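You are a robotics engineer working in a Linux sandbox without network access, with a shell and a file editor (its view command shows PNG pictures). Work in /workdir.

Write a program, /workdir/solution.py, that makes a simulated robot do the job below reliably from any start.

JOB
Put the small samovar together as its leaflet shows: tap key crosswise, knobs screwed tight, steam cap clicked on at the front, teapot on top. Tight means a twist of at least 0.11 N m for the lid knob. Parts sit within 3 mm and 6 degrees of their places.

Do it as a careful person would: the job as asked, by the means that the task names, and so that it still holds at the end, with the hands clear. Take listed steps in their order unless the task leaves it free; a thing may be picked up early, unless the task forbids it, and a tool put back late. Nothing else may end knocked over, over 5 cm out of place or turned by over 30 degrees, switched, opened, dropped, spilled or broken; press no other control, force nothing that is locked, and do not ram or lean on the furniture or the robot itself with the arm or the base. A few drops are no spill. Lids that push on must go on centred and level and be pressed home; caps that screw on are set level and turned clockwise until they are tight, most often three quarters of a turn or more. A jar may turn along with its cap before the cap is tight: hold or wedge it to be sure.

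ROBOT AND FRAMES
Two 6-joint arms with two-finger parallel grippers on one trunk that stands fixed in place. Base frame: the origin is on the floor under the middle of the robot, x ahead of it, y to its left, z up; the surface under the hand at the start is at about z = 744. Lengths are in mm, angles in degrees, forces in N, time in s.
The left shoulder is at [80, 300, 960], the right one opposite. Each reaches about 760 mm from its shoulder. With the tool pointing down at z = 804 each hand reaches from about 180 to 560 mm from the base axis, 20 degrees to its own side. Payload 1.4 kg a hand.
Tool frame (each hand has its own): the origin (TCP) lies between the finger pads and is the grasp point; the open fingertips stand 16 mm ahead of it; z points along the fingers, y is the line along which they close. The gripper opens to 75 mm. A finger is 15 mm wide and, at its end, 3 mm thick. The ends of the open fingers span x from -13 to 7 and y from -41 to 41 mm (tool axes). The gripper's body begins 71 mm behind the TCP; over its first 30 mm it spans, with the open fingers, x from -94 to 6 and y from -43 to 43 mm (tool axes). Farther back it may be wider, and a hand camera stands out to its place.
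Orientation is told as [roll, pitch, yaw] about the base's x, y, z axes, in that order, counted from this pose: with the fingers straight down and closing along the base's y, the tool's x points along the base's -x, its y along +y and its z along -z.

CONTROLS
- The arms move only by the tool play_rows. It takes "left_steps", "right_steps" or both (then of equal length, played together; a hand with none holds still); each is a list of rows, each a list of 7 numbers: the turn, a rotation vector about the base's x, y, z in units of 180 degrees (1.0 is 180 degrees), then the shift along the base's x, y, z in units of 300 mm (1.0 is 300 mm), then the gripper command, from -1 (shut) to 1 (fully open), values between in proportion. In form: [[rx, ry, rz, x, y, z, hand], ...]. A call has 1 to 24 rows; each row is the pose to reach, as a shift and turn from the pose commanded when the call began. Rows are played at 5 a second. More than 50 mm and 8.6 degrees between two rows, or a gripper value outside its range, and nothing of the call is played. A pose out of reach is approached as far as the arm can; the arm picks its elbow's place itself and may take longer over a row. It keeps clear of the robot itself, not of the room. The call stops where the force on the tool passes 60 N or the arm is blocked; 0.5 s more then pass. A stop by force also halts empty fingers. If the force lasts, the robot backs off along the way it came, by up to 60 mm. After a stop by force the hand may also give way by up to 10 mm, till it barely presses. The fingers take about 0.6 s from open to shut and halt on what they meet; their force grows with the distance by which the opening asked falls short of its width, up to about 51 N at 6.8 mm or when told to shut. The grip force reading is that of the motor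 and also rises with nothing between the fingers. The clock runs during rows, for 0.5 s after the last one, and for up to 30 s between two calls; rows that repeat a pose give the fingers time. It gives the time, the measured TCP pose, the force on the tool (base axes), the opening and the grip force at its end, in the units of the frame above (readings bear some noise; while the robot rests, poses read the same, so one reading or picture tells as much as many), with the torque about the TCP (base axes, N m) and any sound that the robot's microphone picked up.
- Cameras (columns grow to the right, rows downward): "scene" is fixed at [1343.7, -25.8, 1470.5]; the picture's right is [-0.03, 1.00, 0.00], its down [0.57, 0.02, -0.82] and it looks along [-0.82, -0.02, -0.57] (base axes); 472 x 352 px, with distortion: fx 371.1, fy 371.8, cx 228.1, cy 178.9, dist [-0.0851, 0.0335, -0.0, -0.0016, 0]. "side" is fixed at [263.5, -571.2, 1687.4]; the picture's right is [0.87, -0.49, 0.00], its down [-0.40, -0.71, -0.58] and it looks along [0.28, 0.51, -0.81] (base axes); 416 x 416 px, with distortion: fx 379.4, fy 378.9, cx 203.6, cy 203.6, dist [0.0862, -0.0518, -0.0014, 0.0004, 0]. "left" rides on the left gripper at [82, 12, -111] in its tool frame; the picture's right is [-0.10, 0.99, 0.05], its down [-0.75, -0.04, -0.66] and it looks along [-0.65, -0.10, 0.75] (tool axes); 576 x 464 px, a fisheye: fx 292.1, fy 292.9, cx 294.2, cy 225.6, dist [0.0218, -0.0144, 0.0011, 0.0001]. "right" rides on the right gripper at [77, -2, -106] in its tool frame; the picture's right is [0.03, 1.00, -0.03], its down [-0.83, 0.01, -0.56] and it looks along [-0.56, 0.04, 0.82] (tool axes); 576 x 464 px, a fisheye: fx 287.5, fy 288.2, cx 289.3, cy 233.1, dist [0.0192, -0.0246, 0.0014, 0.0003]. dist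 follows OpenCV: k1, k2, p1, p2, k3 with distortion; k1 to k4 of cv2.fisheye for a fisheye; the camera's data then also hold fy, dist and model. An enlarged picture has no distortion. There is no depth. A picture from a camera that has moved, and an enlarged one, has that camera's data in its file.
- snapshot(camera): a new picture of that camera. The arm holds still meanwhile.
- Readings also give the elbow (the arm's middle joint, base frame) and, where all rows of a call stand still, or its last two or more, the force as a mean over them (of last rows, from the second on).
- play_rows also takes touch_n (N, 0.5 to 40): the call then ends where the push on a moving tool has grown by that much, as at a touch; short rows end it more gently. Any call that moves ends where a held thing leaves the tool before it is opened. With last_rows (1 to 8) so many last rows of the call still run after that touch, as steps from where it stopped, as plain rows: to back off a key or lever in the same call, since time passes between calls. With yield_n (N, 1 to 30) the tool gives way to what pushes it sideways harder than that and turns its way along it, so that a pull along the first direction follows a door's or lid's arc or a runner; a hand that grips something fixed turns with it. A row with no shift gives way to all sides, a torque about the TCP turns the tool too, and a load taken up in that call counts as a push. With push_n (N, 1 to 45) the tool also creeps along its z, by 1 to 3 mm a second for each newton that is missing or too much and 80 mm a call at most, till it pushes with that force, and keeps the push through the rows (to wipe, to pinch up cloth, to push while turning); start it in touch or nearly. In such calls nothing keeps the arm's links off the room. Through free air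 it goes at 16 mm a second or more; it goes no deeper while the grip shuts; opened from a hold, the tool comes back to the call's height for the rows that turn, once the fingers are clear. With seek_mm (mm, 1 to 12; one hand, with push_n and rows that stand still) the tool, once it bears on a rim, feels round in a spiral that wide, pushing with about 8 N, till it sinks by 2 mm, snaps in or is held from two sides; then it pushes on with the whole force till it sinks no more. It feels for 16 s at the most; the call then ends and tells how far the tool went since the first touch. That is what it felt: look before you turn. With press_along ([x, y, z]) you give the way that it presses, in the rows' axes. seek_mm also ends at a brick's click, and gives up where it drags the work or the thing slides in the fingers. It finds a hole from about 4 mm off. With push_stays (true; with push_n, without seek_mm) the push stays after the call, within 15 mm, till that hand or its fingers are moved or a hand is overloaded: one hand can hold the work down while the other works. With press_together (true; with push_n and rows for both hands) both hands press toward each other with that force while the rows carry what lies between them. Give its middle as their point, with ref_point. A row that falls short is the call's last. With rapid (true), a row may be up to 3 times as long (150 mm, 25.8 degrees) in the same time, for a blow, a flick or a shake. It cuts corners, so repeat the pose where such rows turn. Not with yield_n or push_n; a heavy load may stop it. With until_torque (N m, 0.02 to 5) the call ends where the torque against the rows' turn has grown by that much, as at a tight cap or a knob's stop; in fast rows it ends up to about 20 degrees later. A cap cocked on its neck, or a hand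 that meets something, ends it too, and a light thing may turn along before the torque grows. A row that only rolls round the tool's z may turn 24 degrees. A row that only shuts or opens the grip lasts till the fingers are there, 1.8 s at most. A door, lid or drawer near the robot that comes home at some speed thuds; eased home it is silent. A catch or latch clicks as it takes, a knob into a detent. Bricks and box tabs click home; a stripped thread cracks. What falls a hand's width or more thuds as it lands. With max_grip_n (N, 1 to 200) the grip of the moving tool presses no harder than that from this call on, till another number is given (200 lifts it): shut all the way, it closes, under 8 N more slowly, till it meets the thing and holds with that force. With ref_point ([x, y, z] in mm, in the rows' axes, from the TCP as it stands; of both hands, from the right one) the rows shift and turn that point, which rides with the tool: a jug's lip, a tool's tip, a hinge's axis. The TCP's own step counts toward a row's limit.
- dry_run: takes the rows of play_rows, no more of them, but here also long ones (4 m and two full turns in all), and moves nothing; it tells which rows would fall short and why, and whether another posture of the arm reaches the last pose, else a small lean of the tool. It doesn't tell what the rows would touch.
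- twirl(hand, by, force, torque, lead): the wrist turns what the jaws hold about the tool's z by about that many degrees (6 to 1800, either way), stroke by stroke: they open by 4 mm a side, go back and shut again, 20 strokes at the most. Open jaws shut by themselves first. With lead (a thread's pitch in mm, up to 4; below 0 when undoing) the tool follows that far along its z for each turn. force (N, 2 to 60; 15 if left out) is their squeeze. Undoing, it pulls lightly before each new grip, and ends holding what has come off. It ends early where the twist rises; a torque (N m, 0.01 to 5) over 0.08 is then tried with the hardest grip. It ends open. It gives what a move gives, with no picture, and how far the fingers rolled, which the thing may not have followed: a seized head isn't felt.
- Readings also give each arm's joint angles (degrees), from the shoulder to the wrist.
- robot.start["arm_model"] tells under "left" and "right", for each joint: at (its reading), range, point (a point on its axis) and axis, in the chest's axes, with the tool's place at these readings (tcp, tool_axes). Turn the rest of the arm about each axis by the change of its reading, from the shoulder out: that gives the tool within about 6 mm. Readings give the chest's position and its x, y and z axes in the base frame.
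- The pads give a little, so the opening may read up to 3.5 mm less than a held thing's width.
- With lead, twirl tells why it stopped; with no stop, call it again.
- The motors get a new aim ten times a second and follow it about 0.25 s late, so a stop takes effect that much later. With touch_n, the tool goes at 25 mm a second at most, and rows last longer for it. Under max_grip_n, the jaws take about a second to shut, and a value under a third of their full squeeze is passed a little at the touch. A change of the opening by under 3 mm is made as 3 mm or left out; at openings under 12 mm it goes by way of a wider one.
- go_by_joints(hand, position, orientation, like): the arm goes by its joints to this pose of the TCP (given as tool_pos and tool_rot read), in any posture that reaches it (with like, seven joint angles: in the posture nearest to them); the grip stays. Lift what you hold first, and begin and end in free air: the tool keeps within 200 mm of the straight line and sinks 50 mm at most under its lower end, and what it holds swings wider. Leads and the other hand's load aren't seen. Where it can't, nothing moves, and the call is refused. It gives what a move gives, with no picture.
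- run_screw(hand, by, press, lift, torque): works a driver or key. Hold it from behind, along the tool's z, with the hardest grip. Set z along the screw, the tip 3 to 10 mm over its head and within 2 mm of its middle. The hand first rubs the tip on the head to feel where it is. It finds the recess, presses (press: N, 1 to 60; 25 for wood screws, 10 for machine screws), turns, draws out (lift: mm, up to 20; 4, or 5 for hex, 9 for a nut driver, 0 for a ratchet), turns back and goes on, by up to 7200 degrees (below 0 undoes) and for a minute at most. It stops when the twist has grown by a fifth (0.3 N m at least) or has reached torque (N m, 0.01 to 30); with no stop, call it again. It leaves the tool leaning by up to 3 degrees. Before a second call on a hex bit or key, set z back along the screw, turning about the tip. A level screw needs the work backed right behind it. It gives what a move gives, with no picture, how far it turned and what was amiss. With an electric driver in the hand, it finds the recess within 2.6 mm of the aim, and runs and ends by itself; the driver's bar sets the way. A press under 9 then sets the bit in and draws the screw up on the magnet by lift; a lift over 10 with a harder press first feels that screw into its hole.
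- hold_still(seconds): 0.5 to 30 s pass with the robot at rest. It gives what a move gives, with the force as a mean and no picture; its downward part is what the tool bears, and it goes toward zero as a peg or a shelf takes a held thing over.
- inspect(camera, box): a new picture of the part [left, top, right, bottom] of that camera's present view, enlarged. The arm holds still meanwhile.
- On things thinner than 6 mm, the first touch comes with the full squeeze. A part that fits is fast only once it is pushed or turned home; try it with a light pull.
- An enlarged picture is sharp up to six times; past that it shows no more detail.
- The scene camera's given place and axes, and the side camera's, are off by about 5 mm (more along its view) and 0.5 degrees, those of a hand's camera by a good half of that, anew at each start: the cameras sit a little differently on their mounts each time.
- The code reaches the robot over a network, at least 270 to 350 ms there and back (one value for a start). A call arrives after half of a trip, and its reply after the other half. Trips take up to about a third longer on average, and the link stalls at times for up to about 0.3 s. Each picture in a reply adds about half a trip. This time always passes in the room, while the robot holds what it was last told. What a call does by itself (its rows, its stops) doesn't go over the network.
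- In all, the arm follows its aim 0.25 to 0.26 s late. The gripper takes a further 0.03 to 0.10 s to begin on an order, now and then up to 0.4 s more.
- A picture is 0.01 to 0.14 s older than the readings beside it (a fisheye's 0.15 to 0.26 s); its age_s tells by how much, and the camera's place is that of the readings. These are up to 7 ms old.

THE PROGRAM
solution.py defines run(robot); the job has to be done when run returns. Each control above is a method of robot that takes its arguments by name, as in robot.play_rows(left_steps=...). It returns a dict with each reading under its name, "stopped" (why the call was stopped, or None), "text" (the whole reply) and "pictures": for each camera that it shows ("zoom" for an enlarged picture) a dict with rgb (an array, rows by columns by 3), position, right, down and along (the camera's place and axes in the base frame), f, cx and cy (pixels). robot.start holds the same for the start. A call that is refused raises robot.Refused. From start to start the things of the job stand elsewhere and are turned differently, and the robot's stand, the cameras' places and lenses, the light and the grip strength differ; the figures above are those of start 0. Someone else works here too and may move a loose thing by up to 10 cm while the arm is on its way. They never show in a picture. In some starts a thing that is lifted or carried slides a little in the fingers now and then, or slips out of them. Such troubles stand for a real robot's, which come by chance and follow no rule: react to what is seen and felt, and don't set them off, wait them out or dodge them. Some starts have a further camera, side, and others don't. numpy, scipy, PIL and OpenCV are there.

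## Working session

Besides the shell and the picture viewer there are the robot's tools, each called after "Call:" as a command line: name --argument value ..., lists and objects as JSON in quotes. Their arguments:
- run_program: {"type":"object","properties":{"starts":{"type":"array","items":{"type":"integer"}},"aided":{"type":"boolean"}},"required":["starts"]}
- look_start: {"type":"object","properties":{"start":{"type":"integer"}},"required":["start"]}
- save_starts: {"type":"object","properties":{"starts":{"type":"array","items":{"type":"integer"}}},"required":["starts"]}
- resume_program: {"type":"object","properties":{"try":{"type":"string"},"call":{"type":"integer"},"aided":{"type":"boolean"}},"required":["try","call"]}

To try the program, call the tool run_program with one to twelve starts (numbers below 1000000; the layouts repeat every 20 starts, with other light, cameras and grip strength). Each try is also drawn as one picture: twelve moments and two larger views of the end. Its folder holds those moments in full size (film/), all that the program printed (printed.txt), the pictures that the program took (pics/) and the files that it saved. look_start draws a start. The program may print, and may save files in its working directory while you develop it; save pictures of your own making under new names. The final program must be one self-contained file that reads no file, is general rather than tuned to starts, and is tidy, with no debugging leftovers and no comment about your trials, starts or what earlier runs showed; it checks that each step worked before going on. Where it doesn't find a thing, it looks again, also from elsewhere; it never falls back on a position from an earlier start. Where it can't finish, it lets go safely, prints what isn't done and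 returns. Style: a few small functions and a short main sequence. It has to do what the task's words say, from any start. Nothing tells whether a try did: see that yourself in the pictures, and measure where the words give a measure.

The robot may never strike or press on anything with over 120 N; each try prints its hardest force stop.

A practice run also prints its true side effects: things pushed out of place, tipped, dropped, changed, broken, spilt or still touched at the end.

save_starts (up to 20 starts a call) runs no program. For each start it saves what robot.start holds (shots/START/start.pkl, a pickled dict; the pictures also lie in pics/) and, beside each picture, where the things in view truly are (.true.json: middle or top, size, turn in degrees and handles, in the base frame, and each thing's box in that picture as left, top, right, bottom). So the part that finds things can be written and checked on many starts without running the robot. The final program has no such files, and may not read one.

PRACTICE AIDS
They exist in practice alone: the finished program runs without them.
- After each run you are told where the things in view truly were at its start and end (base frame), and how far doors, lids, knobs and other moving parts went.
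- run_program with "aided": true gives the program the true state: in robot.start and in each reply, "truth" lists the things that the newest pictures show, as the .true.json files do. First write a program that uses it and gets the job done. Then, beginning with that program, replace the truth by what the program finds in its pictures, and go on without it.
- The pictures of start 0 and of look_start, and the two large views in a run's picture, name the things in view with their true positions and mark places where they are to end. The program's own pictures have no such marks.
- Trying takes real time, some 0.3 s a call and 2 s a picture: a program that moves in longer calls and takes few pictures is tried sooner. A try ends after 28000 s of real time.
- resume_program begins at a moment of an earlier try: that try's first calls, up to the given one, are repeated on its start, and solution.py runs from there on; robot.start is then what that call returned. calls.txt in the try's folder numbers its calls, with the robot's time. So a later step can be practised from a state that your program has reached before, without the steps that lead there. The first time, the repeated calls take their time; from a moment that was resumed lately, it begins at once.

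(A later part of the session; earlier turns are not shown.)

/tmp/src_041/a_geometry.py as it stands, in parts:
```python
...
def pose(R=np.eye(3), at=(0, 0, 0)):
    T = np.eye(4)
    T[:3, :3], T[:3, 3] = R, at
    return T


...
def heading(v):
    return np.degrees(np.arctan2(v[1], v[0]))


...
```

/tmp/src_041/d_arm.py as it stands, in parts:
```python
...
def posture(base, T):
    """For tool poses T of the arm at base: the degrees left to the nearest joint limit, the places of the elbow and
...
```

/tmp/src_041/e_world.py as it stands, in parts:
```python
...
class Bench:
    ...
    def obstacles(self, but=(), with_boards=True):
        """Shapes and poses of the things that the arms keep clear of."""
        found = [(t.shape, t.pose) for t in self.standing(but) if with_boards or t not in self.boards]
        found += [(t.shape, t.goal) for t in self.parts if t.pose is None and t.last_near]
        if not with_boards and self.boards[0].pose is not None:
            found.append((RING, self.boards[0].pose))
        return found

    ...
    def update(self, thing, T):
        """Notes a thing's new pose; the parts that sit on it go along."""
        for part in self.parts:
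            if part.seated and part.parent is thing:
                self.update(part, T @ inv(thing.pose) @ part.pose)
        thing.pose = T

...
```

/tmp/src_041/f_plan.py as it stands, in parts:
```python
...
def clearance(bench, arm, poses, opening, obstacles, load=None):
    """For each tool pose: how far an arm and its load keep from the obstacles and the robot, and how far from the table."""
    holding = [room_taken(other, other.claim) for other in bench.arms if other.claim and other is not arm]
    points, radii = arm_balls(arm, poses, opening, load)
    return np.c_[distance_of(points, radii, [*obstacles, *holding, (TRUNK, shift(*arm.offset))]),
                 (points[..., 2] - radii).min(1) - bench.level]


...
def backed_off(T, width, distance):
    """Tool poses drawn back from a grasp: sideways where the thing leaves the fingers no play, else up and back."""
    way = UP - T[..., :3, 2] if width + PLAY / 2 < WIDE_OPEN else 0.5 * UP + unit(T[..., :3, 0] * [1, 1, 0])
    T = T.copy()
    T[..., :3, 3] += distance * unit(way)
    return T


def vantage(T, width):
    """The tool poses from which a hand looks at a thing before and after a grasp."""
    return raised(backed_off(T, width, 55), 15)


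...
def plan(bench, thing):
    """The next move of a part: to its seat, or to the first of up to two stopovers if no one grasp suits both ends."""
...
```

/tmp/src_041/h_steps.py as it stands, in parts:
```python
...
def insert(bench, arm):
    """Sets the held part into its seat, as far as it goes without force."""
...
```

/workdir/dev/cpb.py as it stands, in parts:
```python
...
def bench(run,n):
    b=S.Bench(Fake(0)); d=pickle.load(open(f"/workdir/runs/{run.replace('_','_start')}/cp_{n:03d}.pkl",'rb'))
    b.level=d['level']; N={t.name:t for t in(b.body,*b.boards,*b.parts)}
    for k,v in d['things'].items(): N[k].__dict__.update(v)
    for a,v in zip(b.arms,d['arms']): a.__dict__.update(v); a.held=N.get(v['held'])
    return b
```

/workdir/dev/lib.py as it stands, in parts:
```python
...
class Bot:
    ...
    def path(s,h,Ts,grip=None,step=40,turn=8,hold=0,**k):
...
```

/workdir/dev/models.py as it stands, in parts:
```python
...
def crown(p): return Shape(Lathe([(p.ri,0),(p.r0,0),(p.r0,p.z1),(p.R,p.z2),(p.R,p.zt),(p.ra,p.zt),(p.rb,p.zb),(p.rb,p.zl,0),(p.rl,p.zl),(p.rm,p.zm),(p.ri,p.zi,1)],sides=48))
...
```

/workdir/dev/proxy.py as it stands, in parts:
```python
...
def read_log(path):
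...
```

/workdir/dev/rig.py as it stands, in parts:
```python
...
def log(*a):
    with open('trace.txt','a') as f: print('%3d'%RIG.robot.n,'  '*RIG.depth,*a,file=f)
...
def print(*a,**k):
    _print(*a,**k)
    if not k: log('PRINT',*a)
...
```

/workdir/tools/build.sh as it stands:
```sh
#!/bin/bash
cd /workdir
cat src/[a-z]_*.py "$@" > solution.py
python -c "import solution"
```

```bash
cd /workdir; cat src/g_sight.py; cat dev/rig.py dev/r1.py dev/r4.py dev/r5.py dev/r6.py tools/tr.sh dev/cpb.py dev/mkcp.py dev/ed.py
```

```text
# ---------------------------------------------------------------- finding things

def in_sight(picture, points):
    """The pixels of some points, and which of the points the picture shows."""
    pixels = picture.project(points)
    seen = ((pixels > 0) & (pixels < picture.size - 1)).all(1)
    for shape, place in picture.blockers:
        seen[seen] = ~shape.hides(apply(inv(place), points[seen]), apply(inv(place), picture.pose[:3, 3]))
    return np.round(pixels).astype(int), seen


def tinted(picture, thing, pixels):
    return TINTS[thing.tint](*picture.rgb[pixels[:, 1], pixels[:, 0]].T / picture.brightness)


def likeness(picture, thing, T):
    """From 0 to 1: how much of a thing would be in sight at this pose, and how far the picture has its colour there."""
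    centre = apply(T, thing.shape.centre)
    if norm(centre - picture.pose[:3, 3]) > 500 and any(norm(centre - place) < 15 for place in thing.not_at):
        return 0.0
    if any(norm(centre - apply(place, shape.centre)) < 0.4 * shape.radius for shape, place in picture.blockers):
        return 0.0
    pixels, seen = in_sight(picture, apply(T, thing.shape.core.skin))
    return min(tinted(picture, thing, pixels[seen]).sum() / len(seen) / 0.7, 1.0)


def resting_spread(T, height=0.8):
    """How far the pose of a thing that rests on the table may be from one that was guessed."""
    return [30, 30, height, 1.5, 1.5, 30] if T[2, 2] > 0.99 else [30, 30, max(height, 2.5), 10, 10, 20]


def search(bench, picture, thing, middle, reach, height=0.8):
    """The best fit of a thing that rests, in any of its ways, within reach of a point and at its height."""
    picture, shape = bench.blocked(picture, thing), bench.figure(thing)
    cell = max(0.14 * norm(picture.pose[:3, 3] - middle), shape.radius)
    count = int(np.ceil(2 * reach / cell))
    steps = (np.arange(count) - (count - 1) / 2) * 2 * reach / count
    places = [middle + [x, y, 0] for x in steps for y in steps]
    best = Fit(np.eye(4))
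    for tilt in thing.tilts:
        period = 360 if tilt else 0 if shape.marks else thing.period
        guesses = [thing.resting(tilt, turn, place) for place in places for turn in np.arange(0, period or 1, 15)]
        starts = []
        for T, _ in candidates(picture, shape.core, guesses, 1.2 * reach / count, level=True)[:200]:
            if len(starts) < 8 and likeness(picture, thing, T) > 0.5:
                starts.append(2 * [bench.grounded(thing, T, picture.pose[:3, 3])])
        fit = locate([picture], shape, starts, lambda T: resting_spread(T, height), 180,
                     lambda f: f.match * likeness(picture, thing, f.pose))
        fit.match *= likeness(picture, thing, fit.pose)
        best = max(best, fit, key=lambda f: f.match)
    return best


def view_of(bench, camera, point, radius):
    """An enlarged picture from a fixed camera."""
    lens = bench.fixed[camera]
    picture = enlarge(bench.robot, camera, lens, apply(inv(lens.pose), point), radius)
    picture.pose[:3, 3], picture.blockers = lens.pose[:3, 3], [(TRUNK, np.eye(4))]
    return picture


def find_samovar(bench):
    """Finds the samovar, and with it the table's height. The fixed cameras' places are made to agree on it."""
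    fits, middle, first = {}, np.array([460.0, -50.0, bench.level]), bench.body.pose is None
    height = 12 if first else 0.8
    for camera in bench.fixed:
        rough = search(bench, view_of(bench, camera, middle + 60 * UP, 360), bench.body, middle, 270, height)
        if rough.match > 0.1:
            place = np.r_[rough.pose[:2, 3], bench.level]
            fits[camera] = search(bench, view_of(bench, camera, place + BODY.core.centre, 150), bench.body, place, 50, height)
    best = max(fits.values(), key=lambda f: f.match, default=Fit(np.eye(4)))
    if best.match > FAIR:
        reversed_by_error = bench.key.done and abs(gap(bench.body.pose, best.pose)[5]) > 90
        bench.update(bench.body, upright(best.pose, BODY) @ spin(180 * reversed_by_error))
    elif first:
        raise Trouble("the samovar is not to be seen")
    if first:
        bench.level = best.pose[2, 3]
        for camera, fit in fits.items():
            bench.fixed[camera].pose[:3, 3] += gap(fit.pose, best.pose)[:3] * (fit.match > FAIR)


def find_board(bench, board, side):
    """Finds the blue board on one side of the samovar by its colour, then by its edges."""
    middle = bench.on_board(bench.body.pose[:2, 3] + [0, 300 * side])
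    steps = np.arange(-260, 261, 4.0)
    grid = middle + np.array([(x, y, 0) for y in steps for x in steps])
    votes, pictures = np.zeros(len(grid), np.float32), []
    for camera in bench.fixed:
        pictures.append(bench.blocked(view_of(bench, camera, middle, 300), board))
        pixels, seen = in_sight(pictures[-1], grid)
        votes[seen] += tinted(pictures[-1], board, pixels[seen]) - 0.05
    found = []
    for turn in range(-180, 0, 3):
        inside = (abs(apply(spin(-turn), grid - middle)[:, :2]) < [102, 135]).all(1)
        scores = cv2.filter2D(votes.reshape(len(steps), -1), -1, np.float32(inside).reshape(len(steps), -1),
                              borderType=cv2.BORDER_CONSTANT)
        found.append((scores.max(), turn, scores.argmax()))
    _, turn, k = max(found)
    T = pose(rot(turn * UP), grid[k] - BOARD_TOP * UP)
    board.pose = refine(pictures[:1], board.shape, T, T, [5, 5, 0.5, 0.2, 0.2, 2], (3, 2, 1.5, 1)).pose


def upright(T, shape):
    """A pose stood upright about the shape's middle."""
    return about(apply(T, shape.centre), rotvec(swing(T[:3, 2], UP))) @ T


def see(bench, arm, thing, reach=8.0, turns=0, detail=None, anchor=True):
    """Looks at a standing thing with a hand's camera. With anchor that puts the hand's pose right, else the thing's.

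    reach and turns tell how far it may be from where it is thought to be; detail is a ball to enlarge as well.
    """
    shape, standing = bench.figure(thing), thing.pose[2, 2] > 0.98
    pictures = [bench.blocked(arm.look(thing.centre, 0.9 * shape.radius + reach), thing)]
    steps = min(turns, 90) // 15 * (thing is bench.key)
    twists = 15 * np.arange(-steps, steps + 1) if standing or not turns else (0, -14, 14, 166, 180, 194)
    guesses = [about(thing.centre, twist * UP) @ thing.pose for twist in twists]
    spread = np.r_[np.full(3, reach), 3, 3, 5] if standing else np.r_[np.full(3, reach), 3 + np.full(3, min(turns, 7))]
    fit, before = fit_near(pictures[0], shape, guesses, reach, spread, turns * standing), arm.pose
    loose = thing.parent and not thing.seated
    if fit.match < (thing.fair if loose else FAIR) or loose and fit.match < GOOD and likeness(pictures[0], thing, fit.pose) < 0.3:
        return Fit(fit.pose)
    if detail:
        pictures.append(bench.blocked(arm.look(apply(fit.pose @ inv(thing.pose), detail[0]), detail[1]), thing))
        fit = refine(pictures, shape, explore(pictures, shape, fit.pose, fit.pose, spread, 2.5), fit.pose, spread, (1.5, 1.0), 400)
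    if standing:
        doubt = np.linalg.inv(fit.information + np.diag(1 / spread ** 2))[3:5, 3:5]
        arm.learn_level(fit.pose[:3, 2], 6 * doubt + 0.15 * np.eye(2))
        for picture in pictures:
            picture.move(arm.pose @ inv(before))
        T = arm.pose @ inv(before) @ fit.pose
        fit = refine(pictures, shape, T, upright(T, shape), [reach, reach, reach, 0.3, 0.3, 5], (1.5, 1.0), 400)
    step = anchor * (apply(thing.pose, shape.core.centre) - apply(fit.pose, shape.core.centre))
    if norm(arm.offset + step) > 40 or arm.knows_errors and norm(step[:2]) > 18:  # it is the thing that has moved
        moving = bench.body if thing.seated else thing
        bench.update(moving, shift(*-step[:2]) @ moving.pose)
        step[:2] = 0
    arm.offset = arm.offset + step
    bench.update(thing, thing.unspun(shift(*step) @ fit.pose, thing.pose))
    return fit


def spot(bench, arm, thing, reach, turns, detail=None):
    """Sees a part of the samovar, and looks farther round if it is not where it was."""
    if see(bench, arm, thing, reach, turns, detail).match < FAIR and see(bench, arm, thing, 45, 30, detail).match < FAIR:
        raise Trouble(f"the {thing.name} is not where it was")


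def see_held(bench, arm, reach=3.0):
    """Looks at the thing in a hand and notes how it sits between the fingers."""
    thing, tool = arm.held, arm.pose
    picture = bench.blocked(arm.look(apply(tool @ arm.hold, thing.shape.centre), 0.9 * thing.shape.radius + reach + 4), thing)
    axes = np.kron(np.eye(2), tool[:3, :3])
    spread = axes @ np.diag([reach, 1.5, reach, 2, 4 + reach / 2, 2]) ** 2 @ axes.T
    pivots = (0, -10, 10) if reach > 5 else (0,)
    fit = fit_near(picture, thing.shape, [tool @ pose(rot([0, a, 0])) @ arm.hold for a in pivots], reach, spread, 12)
    if fit.match > FAIR:
        arm.hold = thing.unspun(inv(arm.pose) @ fit.pose, arm.hold)
    return fit


def find(bench, thing):
    """Finds a loose part with the fixed cameras: where it was last, or by its board."""
    best, places = Fit(np.eye(4)), [*map(bench.on_board, [thing.home.centre, *thing.last_near]), *bench.ledges(thing)]
    for place, camera in itertools.product(places, bench.fixed):
        if (camera, *place) not in bench.views:
            bench.views[(camera, *place)] = view_of(bench, camera, place, 200)
        best = max(best, search(bench, bench.views[(camera, *place)], thing, place, 175), key=lambda f: f.match)
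        if best.match > GOOD:
            break
    if best.match > (GOOD if thing.sure or thing.not_at else FAIR):
        thing.pose, thing.sure = best.pose, best.match > GOOD
    return best


def find_nearby(bench, arm, thing, place, reach):
    """Looks for a loose part near a place with a hand's camera. Tells whether it is there."""
    place = np.r_[place[:2], max(bench.floor(place), bench.level + BOARD_TOP)]
    fit = search(bench, arm.look(place, reach + thing.shape.radius), thing, place, reach, 5)
    if fit.match > thing.fair + 0.1:
        thing.pose = fit.pose
    return thing.pose is fit.pose


def survey(bench):
    """Finds everything on the table, the large things first."""
    bench.views.clear()
    find_samovar(bench)
    for board, side in zip(bench.boards, (1, -1)):
        find_board(bench, board, side)
    for thing in sorted(bench.parts, key=lambda t: -t.shape.radius):
        if not thing.seated and not bench.holder(thing):
            find(bench, thing)


# ================================================================ development rig
import os, pickle, time, traceback, sys
sys.path.insert(0,'/workdir/dev')
class M:
    def draw(pic,items,crop=None,size=480):
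        k=size/max(pic.rgb.shape[:2]); im=cv2.resize(pic.rgb,None,fx=k,fy=k,interpolation=cv2.INTER_AREA if k<1 else cv2.INTER_CUBIC)
        for shape,T in items:
            P,W=outline(pic,shape,T,350)
            if not len(P): continue
            off,tr,_=pull(pic,T,P,W,1.0)
            for q,t in zip(pic.project(apply(T,P)),tr):
                cv2.circle(im,tuple(int(x) for x in np.round(((q+.5)*k-.5)*16)),14,(0,255,0) if t>.3 else (255,0,255),-1,cv2.LINE_AA,4)
        return im
from proxy import Proxy
np.set_printoptions(precision=1, suppress=True, linewidth=200)
cv2.setNumThreads(1)
TN={'samovar':'small samovar','lid board':'samovar lid board','lid':'small samovar lid','crown':'samovar crown','teapot':'spotted teapot','teapot lid':'spotted teapot lid','lid knob 1':'lid knob','lid knob 2':'lid knob'}
class Rig: pass
RIG=Rig(); RIG.last=None; RIG.depth=0
def log(*a):
    with open('trace.txt','a') as f: print('%3d'%RIG.robot.n,'  '*RIG.depth,*a,file=f)
def fmt(v): return '['+' '.join('%.1f'%x for x in v)+']'
def true_of(thing,T):
    L=[t for t in (RIG.robot.truth or []) if t['name']==TN.get(thing.name,thing.name)]
    c=apply(T,thing.shape.centre)
    return min(L,key=lambda t:norm(t['centre']-c)) if L else None
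def err(thing,T):
    t=true_of(thing,T)
    if t is None: return ''
    return 'err%s yaw%.0f tilt%.0f/%.0f'%(fmt(apply(T,thing.shape.centre)-t['centre']),wrap(heading(T[:,0])-t['yaw'],thing.period) if thing.period else 0,angle_between(T[:3,2],UP),t['tilt'])
def wrapped(name,after):
    f=globals()[name]
    def g(*a,**k):
        RIG.depth+=1
        try: r=f(*a,**k)
        finally: RIG.depth-=1
        after(r,*a,**k); return r
    globals()[name]=g
def save_fit(tag,name,fit):
    if RIG.last is None: return
    pics,shape,T=RIG.last; os.makedirs('fits',exist_ok=True)
    im=np.hstack([cv2.resize(M.draw(p,[(shape,T)],size=480),(480,480)) for p in pics]).copy()
    cv2.putText(im,'%d %s %s %.2f'%(RIG.robot.n,tag,name,fit.match),(4,16),0,.55,(255,255,0),2)
    cv2.imwrite('fits/%03d_%s_%s.jpg'%(RIG.robot.n,tag,name.replace(' ','')),im[...,::-1])
def _refine(r,pics,shape,*a,**k): RIG.last=([copy.copy(p) for p in pics],shape,r.pose)
wrapped('refine',_refine)
def _see(r,bench,arm,thing,*a,**k):
    log('see',arm.hand[0],thing.name,'%.2f/%d'%(r.match,r.points),'off',fmt(arm.offset),'slack',fmt(arm.slack[2:]),err(thing,thing.pose)); save_fit('see',thing.name,r)
    RIG.robot.note(dict(call='see',n=RIG.robot.n,thing=thing.name,hand=arm.hand,match=r.match,rel=inv(RIG.last[0][0].pose)@RIG.last[2],tool=arm.pose,read=arm.read,mount=arm.mount,pose=thing.pose))
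wrapped('see',_see)
def _held(r,bench,arm,*a,**k):
    t=arm.held; T=arm.pose@arm.hold; h=arm.hold
    log('held',t.name,'%.2f/%d'%(r.match,r.points),'hold',fmt(apply(h,t.shape.centre)),'axis',fmt(100*h[:3,2]),'to goal',fmt(np.r_[apply(inv(t.goal),T[:3,3]),rotvec(swing(UP,T[:3,2]))[:2],wrap(heading(T[:,0])-heading(t.goal[:,0]),t.period) if t.period else 0])); save_fit('held',t.name,r)
    RIG.robot.note(dict(call='held',n=RIG.robot.n,thing=t.name,hand=arm.hand,match=r.match,rel=inv(RIG.last[0][0].pose)@RIG.last[2],tool=arm.pose,read=arm.read,mount=arm.mount,pose=T))
wrapped('see_held',_held)
wrapped('find',lambda r,b,t,*a,**k:log('find',t.name,'%.2f'%r.match,err(t,r.pose)))
wrapped('find_samovar',lambda r,b:log('samovar',err(b.body,b.body.pose),'level %.1f'%b.level))
wrapped('find_board',lambda r,b,t,s:log(t.name,err(t,t.pose)))
wrapped('plan',lambda m,b,t:log('plan',t.name,m.arm.hand,'lean',m.lean,'w',m.width,'cost %.1f'%m.cost,'stopover'*(m.stopover is not None)))
_play=Arm.play
def play(s,aims,**o):
    steps=[gap(s.aim,T) for T in aims]
    try: r=_play(s,aims,**o)
    except Trouble as e: log('TROUBLE',e,s.reply['stopped']); raise
    R=s.reply; h=s.hand
    extra=[l for l in R['text'].split('\n') if l and not l.startswith(('time_s','left','right','chest'))]
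    if RIG.quiet and not extra: return r
    log('play',h[0],len(steps),fmt(steps[-1]),o or '','g%.0f'%s.grip,'-> open %.1f'%s.opening,'F',fmt(R[h+'_force']),'Mz %.2f'%R[h+'_moment'][2],*extra); return r
Arm.play=play
RIG.quiet=0
def quiet(name):
    f=getattr(Arm,name)
    def g(s,T,*a,**k):
        RIG.quiet+=1; n=RIG.robot.n
        try: r=f(s,T,*a,**k)
        finally: RIG.quiet-=1
        log(name,s.hand[0],'x%d'%(RIG.robot.n-n),'left',fmt(gap(s.pose,T)),'sag',fmt(s.sag[:3]),'' if r is True else r if r is False else '%.1f'%r); return r
    setattr(Arm,name,g)
quiet('settle'); quiet('lower')
_creep=Arm.creep
def creep(s,*path,push=None,**k):
    if push is None: return _creep(s,*path,**k)
    RIG.quiet+=push is not None
    try: _creep(s,*path,push=push,**k)
    finally: RIG.quiet-=push is not None
    if push is not None: log('push',fmt(gap(path[-1],s.pose)[[0,1,2,5]]),'F',fmt(s.reply[s.hand+'_force']),'Mz',s.reply[s.hand+'_moment'][2],truths(TN.get(s.held.name,s.held.name) if s.held else 'steam cap','small samovar lid','small samovar',near=s.pose[:3,3]))
Arm.creep=creep
ARM_KEYS='claim sag aim width offset slack doubt mount told_mount hold grip knows_errors finger_match'.split()
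def state(b):
    return dict(n=RIG.robot.n,level=b.level,sounds=list(b.sounds),things={t.name:{k:getattr(t,k) for k in('pose','seated','sure','done','turned','last_near','tight')} for t in(b.body,*b.boards,*b.parts)},
           arms=[{**{k:getattr(a,k) for k in ARM_KEYS},'read':a.read,'opening':a.opening,'held':a.held and a.held.name} for a in b.arms])
def restore(b,d):
    b.level=d['level']; b.sounds[:]=d.get('sounds',[]); N={t.name:t for t in(b.body,*b.boards,*b.parts)}
    for n,v in d['things'].items(): N[n].__dict__.update(v)
    for a,v in zip(b.arms,d['arms']): a.__dict__.update(v); a.held=N.get(v['held'])
    return N
def checkpoint(b,tag,**extra):
    pickle.dump(dict(state(b),start=RIG.start,extra=extra),open('cp_%03d.pkl'%RIG.robot.n,'wb')); log('=== checkpoint',tag)
def cased(name):
    f=globals()[name]
    def g(b,arm,*a,**k):
        s=state(b); r=f(b,arm,*a,**k)
        RIG.robot.note(dict(call='case',fn=name,hand=arm.hand,args=[x.name if isinstance(x,Thing) else x for x in a],kw=k,before=s,after=state(b),match=r.match)); return r
    globals()[name]=g
cased('see'); cased('see_held')
def begin(robot,resume=None):
    RIG.robot=robot=Proxy(robot); RIG.start={'pictures':robot.start['pictures']} if not resume else None
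    if not resume: return Bench(robot),None
    d=pickle.load(open(resume,'rb')); RIG.start=d['start']; robot.n=d['n']
    now=robot.hold_still(seconds=0.5); robot.start={**now,**d['start']}
    Arm.find_fingers=lambda s:None
    b=Bench(robot); restore(b,d)
    return b,d['extra']
def truths(*names,near=np.zeros(3)):
    L=[min(c,key=lambda t:norm(t['centre']-near)) for n in names for c in [[t for t in RIG.robot.truth or [] if t['name']==n]] if c]
    return ' | '.join('%d %d %d y%d t%d'%(*t['centre'],t['yaw'],t['tilt']) for t in L)

def _mis(r,b,arm,t,*a,**k):
    log('MISFIT',t.name,fmt([*gap(t.goal,t.pose)[:3],r]),'true',truths(TN.get(t.name,t.name),near=t.centre),'/',truths(TN.get(t.parent.name,t.parent.name)),'/',truths('small samovar'))
wrapped('misfit',_mis)
RIG.inplan=0; _ph=plan_hold
def plan_hold(*a,**k):
    RIG.inplan=1
    try: return _ph(*a,**k)
    finally: RIG.inplan=0
for _n in('plan_hold','plan_drag','plan_turn','plan_press','plan_strokes','plan_sweep'): wrapped(_n,lambda m,b,t,_n=_n,**k:RIG.inplan and _n!='plan_hold' or log(_n,t.name,m.arm.hand,'lean',m.lean,'w',m.width,'cost %.1f'%m.cost,getattr(m,'sweep','')))
wrapped('find_nearby',lambda r,b,a,t,*x:(log('nearby',t.name,r,r and err(t,t.pose)),save_fit('near',t.name,Fit(None,r))))
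wrapped('straighten',lambda r,b,t,a:log('STRAIGHTENED',t.name,'%.1f'%a))
wrapped('screw_tight',lambda r,b,t:log('TIGHT',t.name,t.turned))
wrapped('steady',lambda r,b,t,p:checkpoint(b,t.name+' steadied'))
wrapped('wind',lambda r,b,t,e:checkpoint(b,t.name+' wound'))
wrapped('withdraw',lambda r,b,a:log('withdrawn',a.hand))
wrapped('survey',lambda r,b:checkpoint(b,'survey'))
wrapped('seat',lambda r,b,t:checkpoint(b,t.name+' seated'))
wrapped('persist',lambda r,b,t:(checkpoint(b,t.name+' done'),log('time',RIG.robot.st['time_s'],'real %d'%(time.time()-RIG.t0),'cpu %d'%time.process_time())))
RIG.t0=time.time()
_print=print
def print(*a,**k):
    _print(*a,**k)
    if not k: log('PRINT',*a)
_install=install
def install(b,t):
    if t.failures>RIG.patience: t.failures=99; raise Trouble('enough')
    _install(b,t)
RIG.patience=3
def trial(robot,names=None,resume=None):
    b,_=begin(robot,resume)
    try:
        if not resume:
            for a in b.arms: make_way(a)
            survey(b)
        for t in b.parts:
            if not names or t.name in names: persist(b,t)
    except (Trouble,robot.Refused) as e: print('Giving up',e)
    except Exception: log(traceback.format_exc()); raise
    finish(b)
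def run(robot):
    trial(robot)
import glob
def which(robot):
    for f in sorted(glob.glob('/workdir/runs/*/cp_*.pkl'),reverse=True):
        n=int(f.split('cp_')[1][:-4]); c=os.path.dirname(f)+'/calls.txt'
        if os.path.exists(c):
            for l in open(c):
                w=l.split()
                if w[0]==str(n) and abs(float(w[1])-robot.start['time_s'])<0.45 and all(norm(a['read'][:3,3]-robot.start[h+'_tool_pos'])<3 for a,h in zip(pickle.load(open(f,'rb'))['arms'],HANDS) if h+'_tool_pos' in robot.start): return f
def run(robot):
    f=which(robot); _print(f)
    b,_=begin(robot,f)
    try:
        for t in [t for t in b.parts if not t.done][:COUNT]: persist(b,t)
    except Trouble as e: print('Giving up',e)
    except Exception: log(traceback.format_exc()); raise
    finish(b)
COUNT=1
_rows=Arm.play
def play2(s,aims,**o):
    try: _rows(s,aims,**o)
    finally:
        if RIG.pressing and s.grip==0 and not s.claim:
            if RIG.p0 is None: RIG.p0=s.pose
            log('PRESS want',fmt(s.push),'F',fmt(s.reply[s.hand+'_force']),'M',fmt(100*np.array(s.reply[s.hand+'_moment'])),'dev',fmt(gap(RIG.p0,s.pose)),'aim',fmt(gap(s.read,s.aim)),truths('steam cap','small samovar lid','small samovar'),'J',fmt(s.reply[s.hand+'_joint angles']),s.sounds[-1:])
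Arm.play=play2; RIG.pressing=False
_press=press_home
def press_home(b,c):
    RIG.pressing,RIG.p0=True,None
    try: return _press(b,c)
    finally: RIG.pressing=False
def run(robot):
    b,_=begin(robot); RIG.patience=1
    try:
        for a in b.arms: make_way(a)
        survey(b)
        persist(b,b.lid)
        for k in (*b.knobs,b.key): k.pose,k.seated=k.goal,True
        for t in b.parts[4:LAST]: persist(b,t)
    except (Trouble,robot.Refused) as e: print('Giving up',e)
    except Exception: log(traceback.format_exc()); raise
    finish(b)
LAST=6
def run(robot):
    b,_=begin(robot,'/workdir/runs/042_start101/cp_137.pkl'); cap=b.cap; move=plan_press(b,cap); arm=move.arm
    def tell(tag): _print(tag,'F',arm.reply['left_force'],fmt(gap(tool,arm.pose)),'t',arm.reply['time_s'],truths('steam cap','small samovar lid'),[l for l in arm.reply['text'].split('\n') if l and not l.startswith(('time_s','left','right','chest'))])
    arm.creep(backed_off(cap.pose @ move.grasp, move.width, 20))
    take_hold(arm,cap,cap.pose@move.grasp,move.width)
    tool=raised(arm.pose,-2)
    try:
        for force in range(4,37,4): arm.play(arm.rows([tool],4,steadying(b,cap,force)))
        tell(36)
        for force,n in ((40,33),(44,37),(48,41),(52,45)):
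            arm.play(arm.rows([tool],4,steadying(b,cap,force)),push_n=n,press_along=[0,0,-1]); tell(force)
            arm.take_in(b.robot.hold_still(seconds=0.5)); tell('  then')
            if b.clicked or arm.load<20: break
    except Trouble as e: tell(e)
#!/bin/bash
# tr.sh run from to [grep]
awk -v a=$2 -v b=$3 '$1>=a && $1<=b' /workdir/runs/${1/_/_start}/trace.txt | grep -E "${4:-.}" | sed 's/  */ /g; s/ slack \[[^]]*\]//; s/ sag \[[^]]*\]//; s/ t0//g' | cut -c1-${5:-170}
"""bench from a checkpoint, offline (plain or rig build)"""
import os; os.environ['OPENBLAS_NUM_THREADS']='1'
import sys; sys.path[:0]=['/workdir/dev','/workdir']
import solution as S, numpy as np, pickle
from t_find import Fake
np.set_printoptions(precision=1,suppress=True,linewidth=200)
S.Arm.find_fingers=lambda s:None
if hasattr(S,'log'): S.log=lambda *a:None
def bench(run,n):
    b=S.Bench(Fake(0)); d=pickle.load(open(f"/workdir/runs/{run.replace('_','_start')}/cp_{n:03d}.pkl",'rb'))
    b.level=d['level']; N={t.name:t for t in(b.body,*b.boards,*b.parts)}
    for k,v in d['things'].items(): N[k].__dict__.update(v)
    for a,v in zip(b.arms,d['arms']): a.__dict__.update(v); a.held=N.get(v['held'])
    return b
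import sys,pickle,glob
d='/workdir/runs/'+sys.argv[1].replace('_','_start'); n=int(sys.argv[2]); f=open(d+'/log.pks','rb'); st=None
while 1:
    try: e=pickle.load(f)
    except EOFError: break
    if e['call']=='case' and e['after']['n']==n: st=e['after']
c=pickle.load(open(sorted(glob.glob(d+'/cp_*.pkl'))[0],'rb'))
pickle.dump(dict(st,start=c['start'],extra={}),open(d+'/cp_%03d.pkl'%n,'wb')); print('ok')
def sub(p,a,b):
    p='/workdir/'+p; s=open(p).read(); assert a in s,(p,a[:60]); open(p,'w').write(s.replace(a,b))
def between(p,a,b,new):
    p='/workdir/'+p; s=open(p).read(); i=s.index(a); j=s.index(b,i+1) if b else len(s); open(p,'w').write(s[:i]+new+s[j:])
```

```bash
cd /workdir; cat runs/042_start100/printed.txt | head -30; tools/tr.sh 042_100 175 270 'plan|PRINT|TROUBLE|settle|see|checkpoint|find|nearby' 190
```

```text
steam cap: the right arm has stopped short: stopped in row 7 (right hand): the arm was blocked; the commanded pose is now the measured one
crown: the fingers have met something
crown: the fingers have met something
crown: enough
Giving up enough
Not done: tap key, lid knob 1, lid knob 2, crown, teapot, teapot lid
177 find teapot 0.51 err[1.1 1.7 -1.8] yaw-0 tilt1/0
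177 find crown 0.61 err[0.7 1.6 -2.2] yaw0 tilt0/0
177 find teapot lid 0.75 err[1.5 1.9 -2.0] yaw0 tilt0/0
177 === checkpoint survey
177 plan_turn steam cap left lean 40 w 18.7 cost 1.4 
180 see l lid 0.63/287 off [10.0 18.6 -4.2] err[0.7 3.0 -1.5] yaw-2 tilt0/0
181 see l steam cap 0.71/600 off [10.1 18.5 -4.1] err[0.2 3.4 -1.1] yaw0 tilt0/0
181 plan_turn lid right lean 35 w 49.0 cost 3.2 
185 see r samovar 0.44/345 off [-0.0 1.6 -3.2] err[0.8 1.0 4.2] yaw0 tilt0/0
186 see r lid 0.69/309 off [0.2 1.5 -3.1] err[-0.4 1.6 -1.2] yaw-3 tilt0/0
186 === checkpoint steam cap done
186 plan crown right lean 45 w 72.0 cost 5.2 
189 see r crown 0.73/485 off [-0.3 3.6 -1.7] err[0.7 1.6 -2.2] yaw0 tilt0/0
192 settle r x2 left [7.7 13.9 27.5 -1.2 -6.8 0.5] False
193 see r crown 0.64/436 off [-4.5 4.7 -1.4] err[-4.3 2.6 -2.2] yaw0 tilt0/0
196 settle r x2 left [3.9 13.7 21.3 -1.6 -5.9 0.8] False
196 PRINT crown: the fingers have met something
208 find teapot 0.52 err[1.8 1.9 -1.8] yaw0 tilt1/0
208 find crown 0.55 err[0.7 1.3 -2.2] yaw0 tilt0/0
208 find teapot lid 0.76 err[1.3 1.2 -2.0] yaw0 tilt0/0
208 === checkpoint survey
208 plan crown right lean 45 w 72.0 cost 5.5 
210 see r crown 0.68/485 off [0.0 0.5 -1.8] err[0.7 1.3 -2.2] yaw0 tilt0/0
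213 settle r x2 left [6.9 10.7 22.5 -1.7 -6.1 0.6] False
214 see r crown 0.60/475 off [-2.6 5.5 -1.4] err[-2.3 3.3 -2.2] yaw0 tilt0/0
217 settle r x2 left [5.3 12.1 20.3 -1.6 -6.1 0.4] False
217 PRINT crown: the fingers have met something
229 find teapot 0.50 err[1.3 1.0 -1.8] yaw0 tilt1/0
229 find crown 0.57 err[1.0 1.6 -2.2] yaw0 tilt0/0
229 find teapot lid 0.76 err[1.2 1.2 -2.0] yaw0 tilt0/0
229 === checkpoint survey
229 PRINT crown: enough
229 PRINT Giving up enough
229 PRINT Not done: tap key, lid knob 1, lid knob 2, crown, teapot, teapot lid
```

```bash
cd /workdir; cat /tmp/fa.py; cat tools/raw.py tools/fits.py tools/pp.py; ls runs/042_start100 runs/042_start100/film; cat runs/041_start100/printed.txt; cat runs/041_start101/printed.txt
```

```text
import sys; sys.path[:0]=['/workdir','/workdir/dev']
import numpy as np, pickle, solution as S
from proxy import read_log
from scipy.spatial.transform import Rotation
np.set_printoptions(precision=0,suppress=True,linewidth=200)
SH={'samovar':S.BODY,'lid':S.LID,'tap key':S.KEY,'lid knob 1':S.KNOB,'lid knob 2':S.KNOB,'teapot':S.POT,'crown':S.CROWN}
for arg in sys.argv[1:]:
    run,h,calls=arg.split(':'); run=run.replace('_','_start'); hand={'l':'left','r':'right'}[h]
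    L=read_log(f'runs/{run}/log.pks')
    for n in map(int,calls.split(',')):
        c=[e for e in L if e['call']=='case' and e['after']['n']<=n][-1]['after']; a=c['arms'][h=='r']
        e=[e for e in L if e.get('n')==n and 'st' in e][0]; st=e['st']
        T=S.pose(Rotation.from_euler('xyz',st[hand+'_tool_rot'],degrees=True).as_matrix()@S.DOWN,st[hand+'_tool_pos'])
        sh=np.array([60,-300 if h=='r' else 300,960.]); T=S.shift(*a['offset'])@S.bent(sh,T,a['slack'])
        _,P,ax=S.posture(sh+a['offset'],T)
        print(n,T[:3,3],'z',100*T[:3,2],'joints',np.array(st[hand+'_joint angles']),'elbow,wrist,hinge',P.ravel(),'pin',100*ax[:,1],'F',st[hand+'_force'])
        pts=np.vstack([P[0]*.5+P[1]*.5,P[1],(P[1]+P[2])/2,P[2],P[2]-35*ax[:,1],P[2]-66*ax[:,1],S.apply(T,[(-44,0,-133),(-44,0,-100),(88,5,-116)])])
        for k,s in SH.items():
            if c['things'][k]['pose'] is None: continue
            d=s.distance(S.apply(S.inv(c['things'][k]['pose']),pts),150)
            if d.min()<110: print('    ',k,d)
        print('     trunk',S.TRUNK.distance(pts-a['offset'],150))
import sys,cv2,pickle,numpy as np
sys.path.insert(0,'/workdir/dev')
from vis import tile
ims=[]; size=600; crop=1.; cols=3
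for a in sys.argv[1:]:
    if a[0]=='s': size=int(a[1:]); cols=max(1,1600//size); continue
    if a[0]=='c': crop=float(a[1:]); continue
    run,ns=a.split(':'); ns=[int(n) for n in ns.split(',')]
    f=open(f'/workdir/runs/{run.replace("_","_start")}/log.pks','rb')
    while 1:
        try: e=pickle.load(f)
        except EOFError: break
        if 'pic' in e and e['n'] in ns:
            im=cv2.imdecode(e['pic']['rgb'],1); h,w=im.shape[:2]; r=int(min(h,w)*crop/2)
            im=im[h//2-r:h//2+r,w//2-r:w//2+r]
            if e['cam'] in('left','right'): im=im[::-1,::-1]
            ims.append(cv2.resize(im,(size,size),interpolation=cv2.INTER_CUBIC))
tile(ims,'/tmp/o.jpg',min(cols,len(ims)),1)
import sys,glob,cv2,numpy as np
sys.path.insert(0,'/workdir/dev')
from vis import tile
ims=[]; sc=.8; cols=4
for a in sys.argv[1:]:
    if a[0]=='x': sc=float(a[1:]); cols=int(3.3/sc); continue
    run,ns=a.split(':')
    for n in ns.split(','):
        for f in sorted(glob.glob(f'/workdir/runs/{run.replace("_","_start")}/fits/{int(n):03d}_*')):
            im=cv2.imread(f)[...,::-1]; ims+=[im[:,k:k+480] for k in range(0,im.shape[1],480)]
tile(ims,'/tmp/o.jpg',min(cols,len(ims)),sc)
"""pp.py [sSIZE] run:n,n : the program's own pictures of a plain run"""
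import sys,cv2,json,numpy as np
sys.path.insert(0,'/workdir/dev')
from vis import tile
ims=[]; size=400
for a in sys.argv[1:]:
    if a[0]=='s': size=int(a[1:]); continue
    run,ns=a.split(':')
    for n in ns.split(','):
        p=f'/workdir/runs/{run.replace("_","_start")}/pics/{int(n):03d}_zoom'; im=cv2.imread(p+'.png')[...,::-1]; j=json.load(open(p+'.json'))
        k=size/max(im.shape[:2]); im=cv2.resize(im,None,fx=k,fy=k,interpolation=cv2.INTER_AREA)
        if j['down'][2]>0: im=im[::-1,::-1]
        im=im.copy(); cv2.putText(im,n,(4,16),0,.55,(255,255,0),2); ims.append(im); print(n,j['position'],np.round(j['along'],2),np.round(j['down'],2))
tile(ims,'/tmp/o.jpg',min(1600//size,len(ims)),1)
runs/042_start100:
calls.txt
cp_017.pkl
cp_090.pkl
cp_092.pkl
cp_128.pkl
cp_139.pkl
cp_177.pkl
cp_186.pkl
cp_208.pkl
cp_229.pkl
film
film.png
fits
log.pks
pics
printed.txt
solution.py
trace.txt

runs/042_start100/film:
00_0s.png
01_24s.png
02_66s.png
03_89s.png
04_117s.png
05_152s.png
06_184s.png
07_235s.png
08_300s.png
09_376s.png
10_468s.png
11_566s.png
steam cap: the right arm has stopped short: stopped in row 7 (right hand): the arm was blocked; the commanded pose is now the measured one
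crown: the fingers have met something
crown: the fingers have met something
crown: the fingers have met something
crown: the fingers have met something
crown: the fingers have met something
crown: the fingers have met something
crown: the fingers have met something
Giving up: the fingers have met something
Not done: crown, teapot, teapot lid
tap key: the fingers have missed the tap key
steam cap: the left arm has stopped short: stopped in row 6 (left hand): the arm was blocked; the commanded pose is now the measured one
steam cap: the left arm has stopped short: stopped in row 3 (left hand): the force on the tool passed its limit at 60 N (the readings are from after the stop); the commanded pose is now the measured one
steam cap: the left arm has stopped short: stopped in row 6 (left hand): the force on the tool passed its limit at 60 N (the readings are from after the stop); the commanded pose is now the measured one
steam cap: the fingers have met something
steam cap: the fingers have met something
steam cap: the fingers have met something
steam cap: the left arm has stopped short: stopped in row 15 (left hand): the force on the tool passed its limit at 60 N (the readings are from after the stop); the commanded pose is now the measured one
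Giving up: the left arm has stopped short: stopped in row 15 (left hand): the force on the tool passed its limit at 60 N (the readings are from after the stop); the commanded pose is now the measured one
Not done: steam cap, crown, teapot, teapot lid
```

```bash
cd /workdir; tools/tr.sh 042_100 186 200 '.' 220; python /tmp/fa.py 042_100:r:190,192,196; python tools/raw.py s500 042_100:189,193,210
```

```text
186 see r lid 0.69/309 off [0.2 1.5 -3.1] err[-0.4 1.6 -1.2] yaw-3 tilt0/0
186 MISFIT lid [-1.1 -1.4 0.3 -1.8] true 555 -17 905 y-100 / 524 -9 843 y-101 / 524 -9 843 y-101
186 === checkpoint steam cap done
186 time 475.0 real 755 cpu 54
186 plan crown right lean 45 w 72.0 cost 5.2 
187 play r 9 [10.4 -204.9 -157.6 4.0 -8.9 -23.6] g63 -> open 62.8 F [0.7 0.3 1.0] Mz 0.00 stops so far: 1
188 play r 1 [0.0 0.0 0.0 0.0 0.0 0.0] g75 -> open 74.8 F [-1.0 0.6 -0.2] Mz 0.00 stops so far: 1
189 see r crown 0.73/485 off [-0.3 3.6 -1.7] err[0.7 1.6 -2.2] yaw0 tilt0/0
190 play r 3 [25.8 1.8 -29.6 -0.5 -0.2 0.1] g75 -> open 74.8 F [-6.5 -1.4 1.1] Mz 0.02 stops so far: 1
191 play r 15 [3.5 0.6 -1.8 0.0 0.0 0.0] g75 -> open 74.8 F [-0.1 0.4 0.8] Mz -0.01 stops so far: 1
192 play r 4 [-4.8 -9.2 -17.3 0.5 3.8 -0.4] g75 -> open 74.8 F [-1.4 1.1 2.1] Mz -0.07 stops so far: 1
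192 settle r x2 left [7.7 13.9 27.5 -1.2 -6.8 0.5] False
193 see r crown 0.64/436 off [-4.5 4.7 -1.4] err[-4.3 2.6 -2.2] yaw0 tilt0/0
194 play r 19 [10.8 8.3 16.0 -0.6 -3.9 0.5] g75 -> open 74.8 F [0.2 -1.3 -0.3] Mz -0.03 stops so far: 1
195 play r 18 [17.6 3.0 -8.9 0.0 0.0 0.0] g75 -> open 74.8 F [0.6 0.0 0.3] Mz -0.05 stops so far: 1
196 play r 4 [-4.7 -9.4 -17.0 0.7 3.8 -0.5] g75 -> open 74.8 F [3.5 1.3 0.0] Mz -0.14 stops so far: 1
196 settle r x2 left [3.9 13.7 21.3 -1.6 -5.9 0.8] False
196 PRINT crown: the fingers have met something
196 withdrawn left
197 play r 6 [1.0 -3.0 13.7 0.9 1.0 -0.6] g75 -> open 74.8 F [-2.5 -0.6 -0.7] Mz 0.03 stops so far: 1
198 play r 24 [-18.3 -5.2 48.7 0.0 1.1 0.3] g75 -> open 74.8 F [-0.2 0.2 -0.7] Mz 0.00 stops so far: 1
199 play r 16 [-337.4 -395.7 225.7 5.3 14.9 -72.9] g75 -> open 74.8 F [-1.0 3.3 -4.0] Mz 0.04 stops so far: 1
199 withdrawn right
190 [ 560. -233.  783.] z [ 65.  12. -75.] joints [  6.  40.   0. 105.  -7.  87.  -0.] elbow,wrist,hinge [ 249. -275. 1160.  436. -254.  992.  484. -249.  937.] pin [-75.  -8. -66.] F [-6.5, -1.4, 1.1]
     teapot [150. 150. 150. 132. 150. 150. 124.  99.  16.]
     crown [150. 150. 150. 150. 150. 150. 135. 110. 150.]
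     trunk [150. 150. 150. 150. 150. 150. 150. 150. 150.]
192 [ 562. -237.  770.] z [ 61.  12. -78.] joints [  6.  43.   0. 101.  -3.  86.  -0.] elbow,wrist,hinge [ 260. -277. 1151.  450. -258.  986.  495. -253.  928.] pin [-78.  -8. -62.] F [-1.4, 1.1, 2.1]
     teapot [150. 150. 150. 126. 150. 150. 115.  96.  12.]
     crown [150. 150. 150. 150. 150. 150. 125.  99. 147.]
     trunk [150. 150. 150. 150. 150. 150. 150. 150. 150.]
196 [ 586. -233.  767.] z [ 62.  13. -77.] joints [ 6. 48.  0. 94. -1. 86.  0.] elbow,wrist,hinge [ 271. -274. 1135.  469. -255.  980.  516. -250.  923.] pin [-77.  -8. -63.] F [3.5, 1.3, 0.0]
     teapot [150. 150. 150. 136. 150. 150. 110. 100.  22.]
     crown [150. 150. 150. 146. 150. 150. 121.  85. 122.]
     trunk [150. 150. 150. 150. 150. 150. 150. 150. 150.]
```

View /tmp/o.jpg

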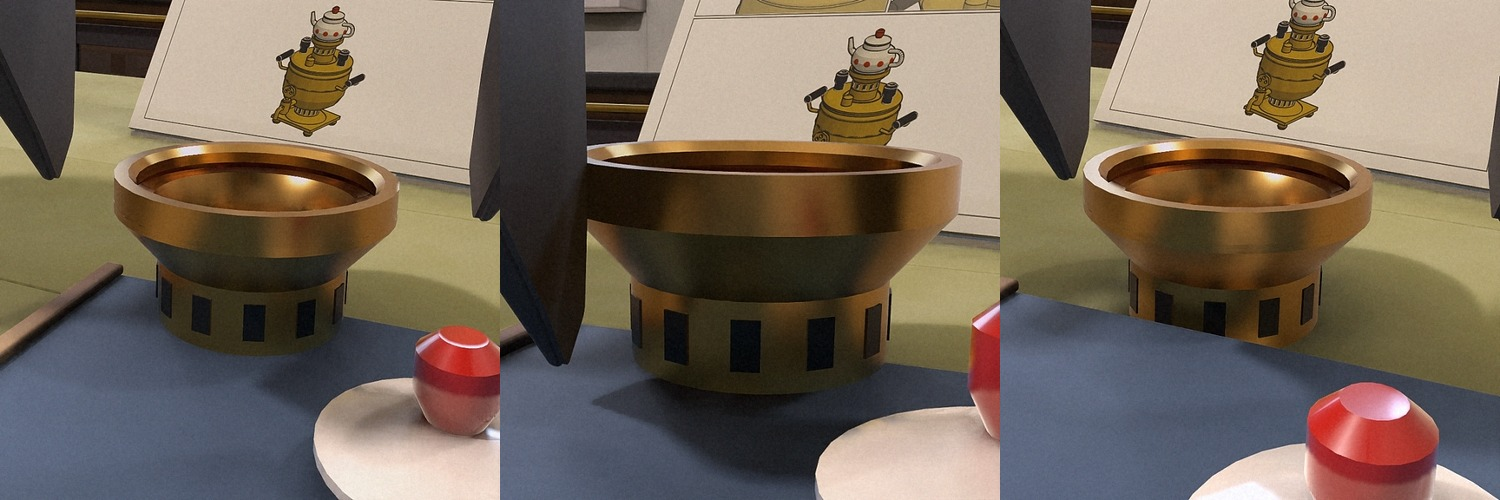

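```bash
cd /workdir; tools/build.sh; cat > /tmp/q.py <<'E'
from cpb import *
from proxy import read_log
from scipy.spatial.transform import Rotation
b=bench('042_100',186)
L=read_log('runs/042_start100/log.pks')
c=[e for e in L if e['call']=='case' and e['after']['n']==189][0]['after']
N={t.name:t for t in(b.body,*b.boards,*b.parts)}
for k,v in c['things'].items(): N[k].__dict__.update(v)
for a,v in zip(b.arms,c['arms']): a.__dict__.update(v); a.held=None
arm=b.arms[1]
m=S.plan(b,b.crown); print(m.lean,m.cost,arm.sag,arm.slack,arm.offset)
T=b.crown.pose@m.grasp
print('mount',arm.mount[:3,3])
for name,P in [('grasp',T),('22',S.backed_off(T,72,22)),('vant',S.vantage(T,72))]:
    print(name,P[:3,3],'cam',(P@arm.mount)[:3,3],S.clearance(b,arm,P[None],75,b.obstacles([b.crown])),S.posture(arm.base,P)[0],S.posture(arm.base,P)[1].ravel())
for n in (189,190,191,192,194,195,196):
    st=[e for e in L if e.get('n')==n and 'st' in e]
    if not st: continue
    st=st[0]['st']
    R=S.pose(Rotation.from_euler('xyz',st['right_tool_rot'],degrees=True).as_matrix()@S.DOWN,st['right_tool_pos']); arm.read=R; P=arm.pose
    print(n,P[:3,3],'cam',(P@arm.mount)[:3,3],st['right_joint angles'],st['right_force'],st['right_moment'],S.posture(arm.base,P)[1].ravel())
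for t in (b.pot,b.pot_lid,b.crown,b.body): print(t.name,t.pose[:3,3],S.heading(t.pose[:,0]))
E
cd dev; PYTHONPATH=$PYTHONPATH:/workdir/dev; cd ..; python -c "import sys; sys.path.insert(0,'dev'); exec(open('/tmp/q.py').read())"; grep -E "^ *19[0-6] " runs/042_start100/calls.txt | cut -c1-300
```

```text
45 5.209503345424089 [ 0.1 -0.3  0.6  0.1 -0.1 -0. ] [ 0.   0.   0.   0.5  0.2 -0.9] [-0.3  3.6 -1.7]
mount [  76.3   -5.8 -101.9]
grasp [ 589.4 -219.6  788.1] cam [ 466.1 -246.2  806.4] [[11.  30.7]] 37.838770140092755 [ 259.7 -268.1 1149.6  452.5 -240.8  989.4  504.3 -233.4  937. ]
22 [ 570.  -222.9  798. ] cam [ 446.7 -249.5  816.2] [[ 3.6 40.5]] 40.79285406222999 [ 243.8 -270.6 1163.7  433.1 -244.   999.2  484.9 -236.8  946.8]
vant [ 540.9 -227.9  827.7] cam [ 417.6 -254.5  846. ] [[24.1 70.2]] 44.441665563453135 [ 209.6 -275.7 1187.3  404.  -248.9 1029.   455.8 -241.8  976.6]
189 [ 535.  -232.7  813.2] cam [ 413.  -258.9  838.9] [6.7, 31.7, 0.0, 111.5, -5.2, 87.0, 0.1] [-1.0, 0.6, -0.2] [0.03, -0.01, 0.0] [ 217.6 -277.7 1182.7  411.  -254.8 1022.5  459.6 -249.   966.9]
190 [ 559.7 -233.2  782.6] cam [ 437.6 -259.   808.6] [6.4, 40.2, 0.0, 105.2, -7.2, 87.2, -0.1] [-6.5, -1.4, 1.1] [0.01, 0.01, 0.02] [ 248.9 -275.2 1160.   435.9 -254.2  992.1  484.4 -248.8  936.5]
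191 [ 565.1 -232.1  780.8] cam [ 443.1 -257.9  807.1] [6.6, 41.3, 0.0, 103.6, -6.6, 87.5, -0.3] [-0.1, 0.4, 0.8] [-0.02, 0.01, -0.01] [ 252.9 -274.1 1156.5  441.6 -252.3  990.6  490.  -246.8  934.9]
192 [ 562.3 -236.8  770.5] cam [ 441.8 -262.8  802.8] [5.7, 43.1, 0.0, 101.2, -3.2, 86.1, -0.4] [-1.4, 1.1, 2.1] [-0.05, 0.1, -0.07] [ 259.5 -276.5 1150.7  449.7 -257.7  986.2  495.3 -253.1  928.1]
194 [ 571.9 -233.3  780.1] cam [ 449.8 -259.   806.4] [6.4, 42.5, 0.0, 101.5, -5.8, 87.5, -0.5] [0.2, -1.3, -0.3] [0.01, 0.01, -0.03] [ 257.  -274.3 1152.8  448.3 -252.9  989.9  496.7 -247.5  934.2]
195 [ 588.8 -230.1  770.9] cam [ 466.7 -255.9  796.9] [6.5, 46.6, 0.0, 96.3, -4.8, 87.3, -0.3] [0.6, 0.0, 0.3] [-0.03, -0.01, -0.05] [ 270.4 -272.5 1139.5  464.9 -250.4  980.4  513.4 -244.9  924.8]
196 [ 589.7 -234.5  766.5] cam [ 468.5 -260.   796.6] [5.6, 48.0, 0.0, 93.5, -1.4, 86.1, 0.0] [3.5, 1.3, 0.0] [-0.1, -0.05, -0.14] [ 275.1 -275.3 1134.8  473.4 -255.9  980.2  520.  -251.4  922.9]
teapot [ 446.6 -306.2  750.8] 127.71033992511559
teapot lid [ 537.5 -269.1  750.9] 2.3226022749845057
crown [ 596.7 -218.5  750.8] -0.43134684576631754
samovar [555.7 -13.8 741.8] -100.91344909814988
190 482.6 s play_rows
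191 486.4 s play_rows
192 488.0 s play_rows
193 488.3 s inspect
194 493.2 s play_rows
195 497.6 s play_rows
196 499.1 s play_rows
```

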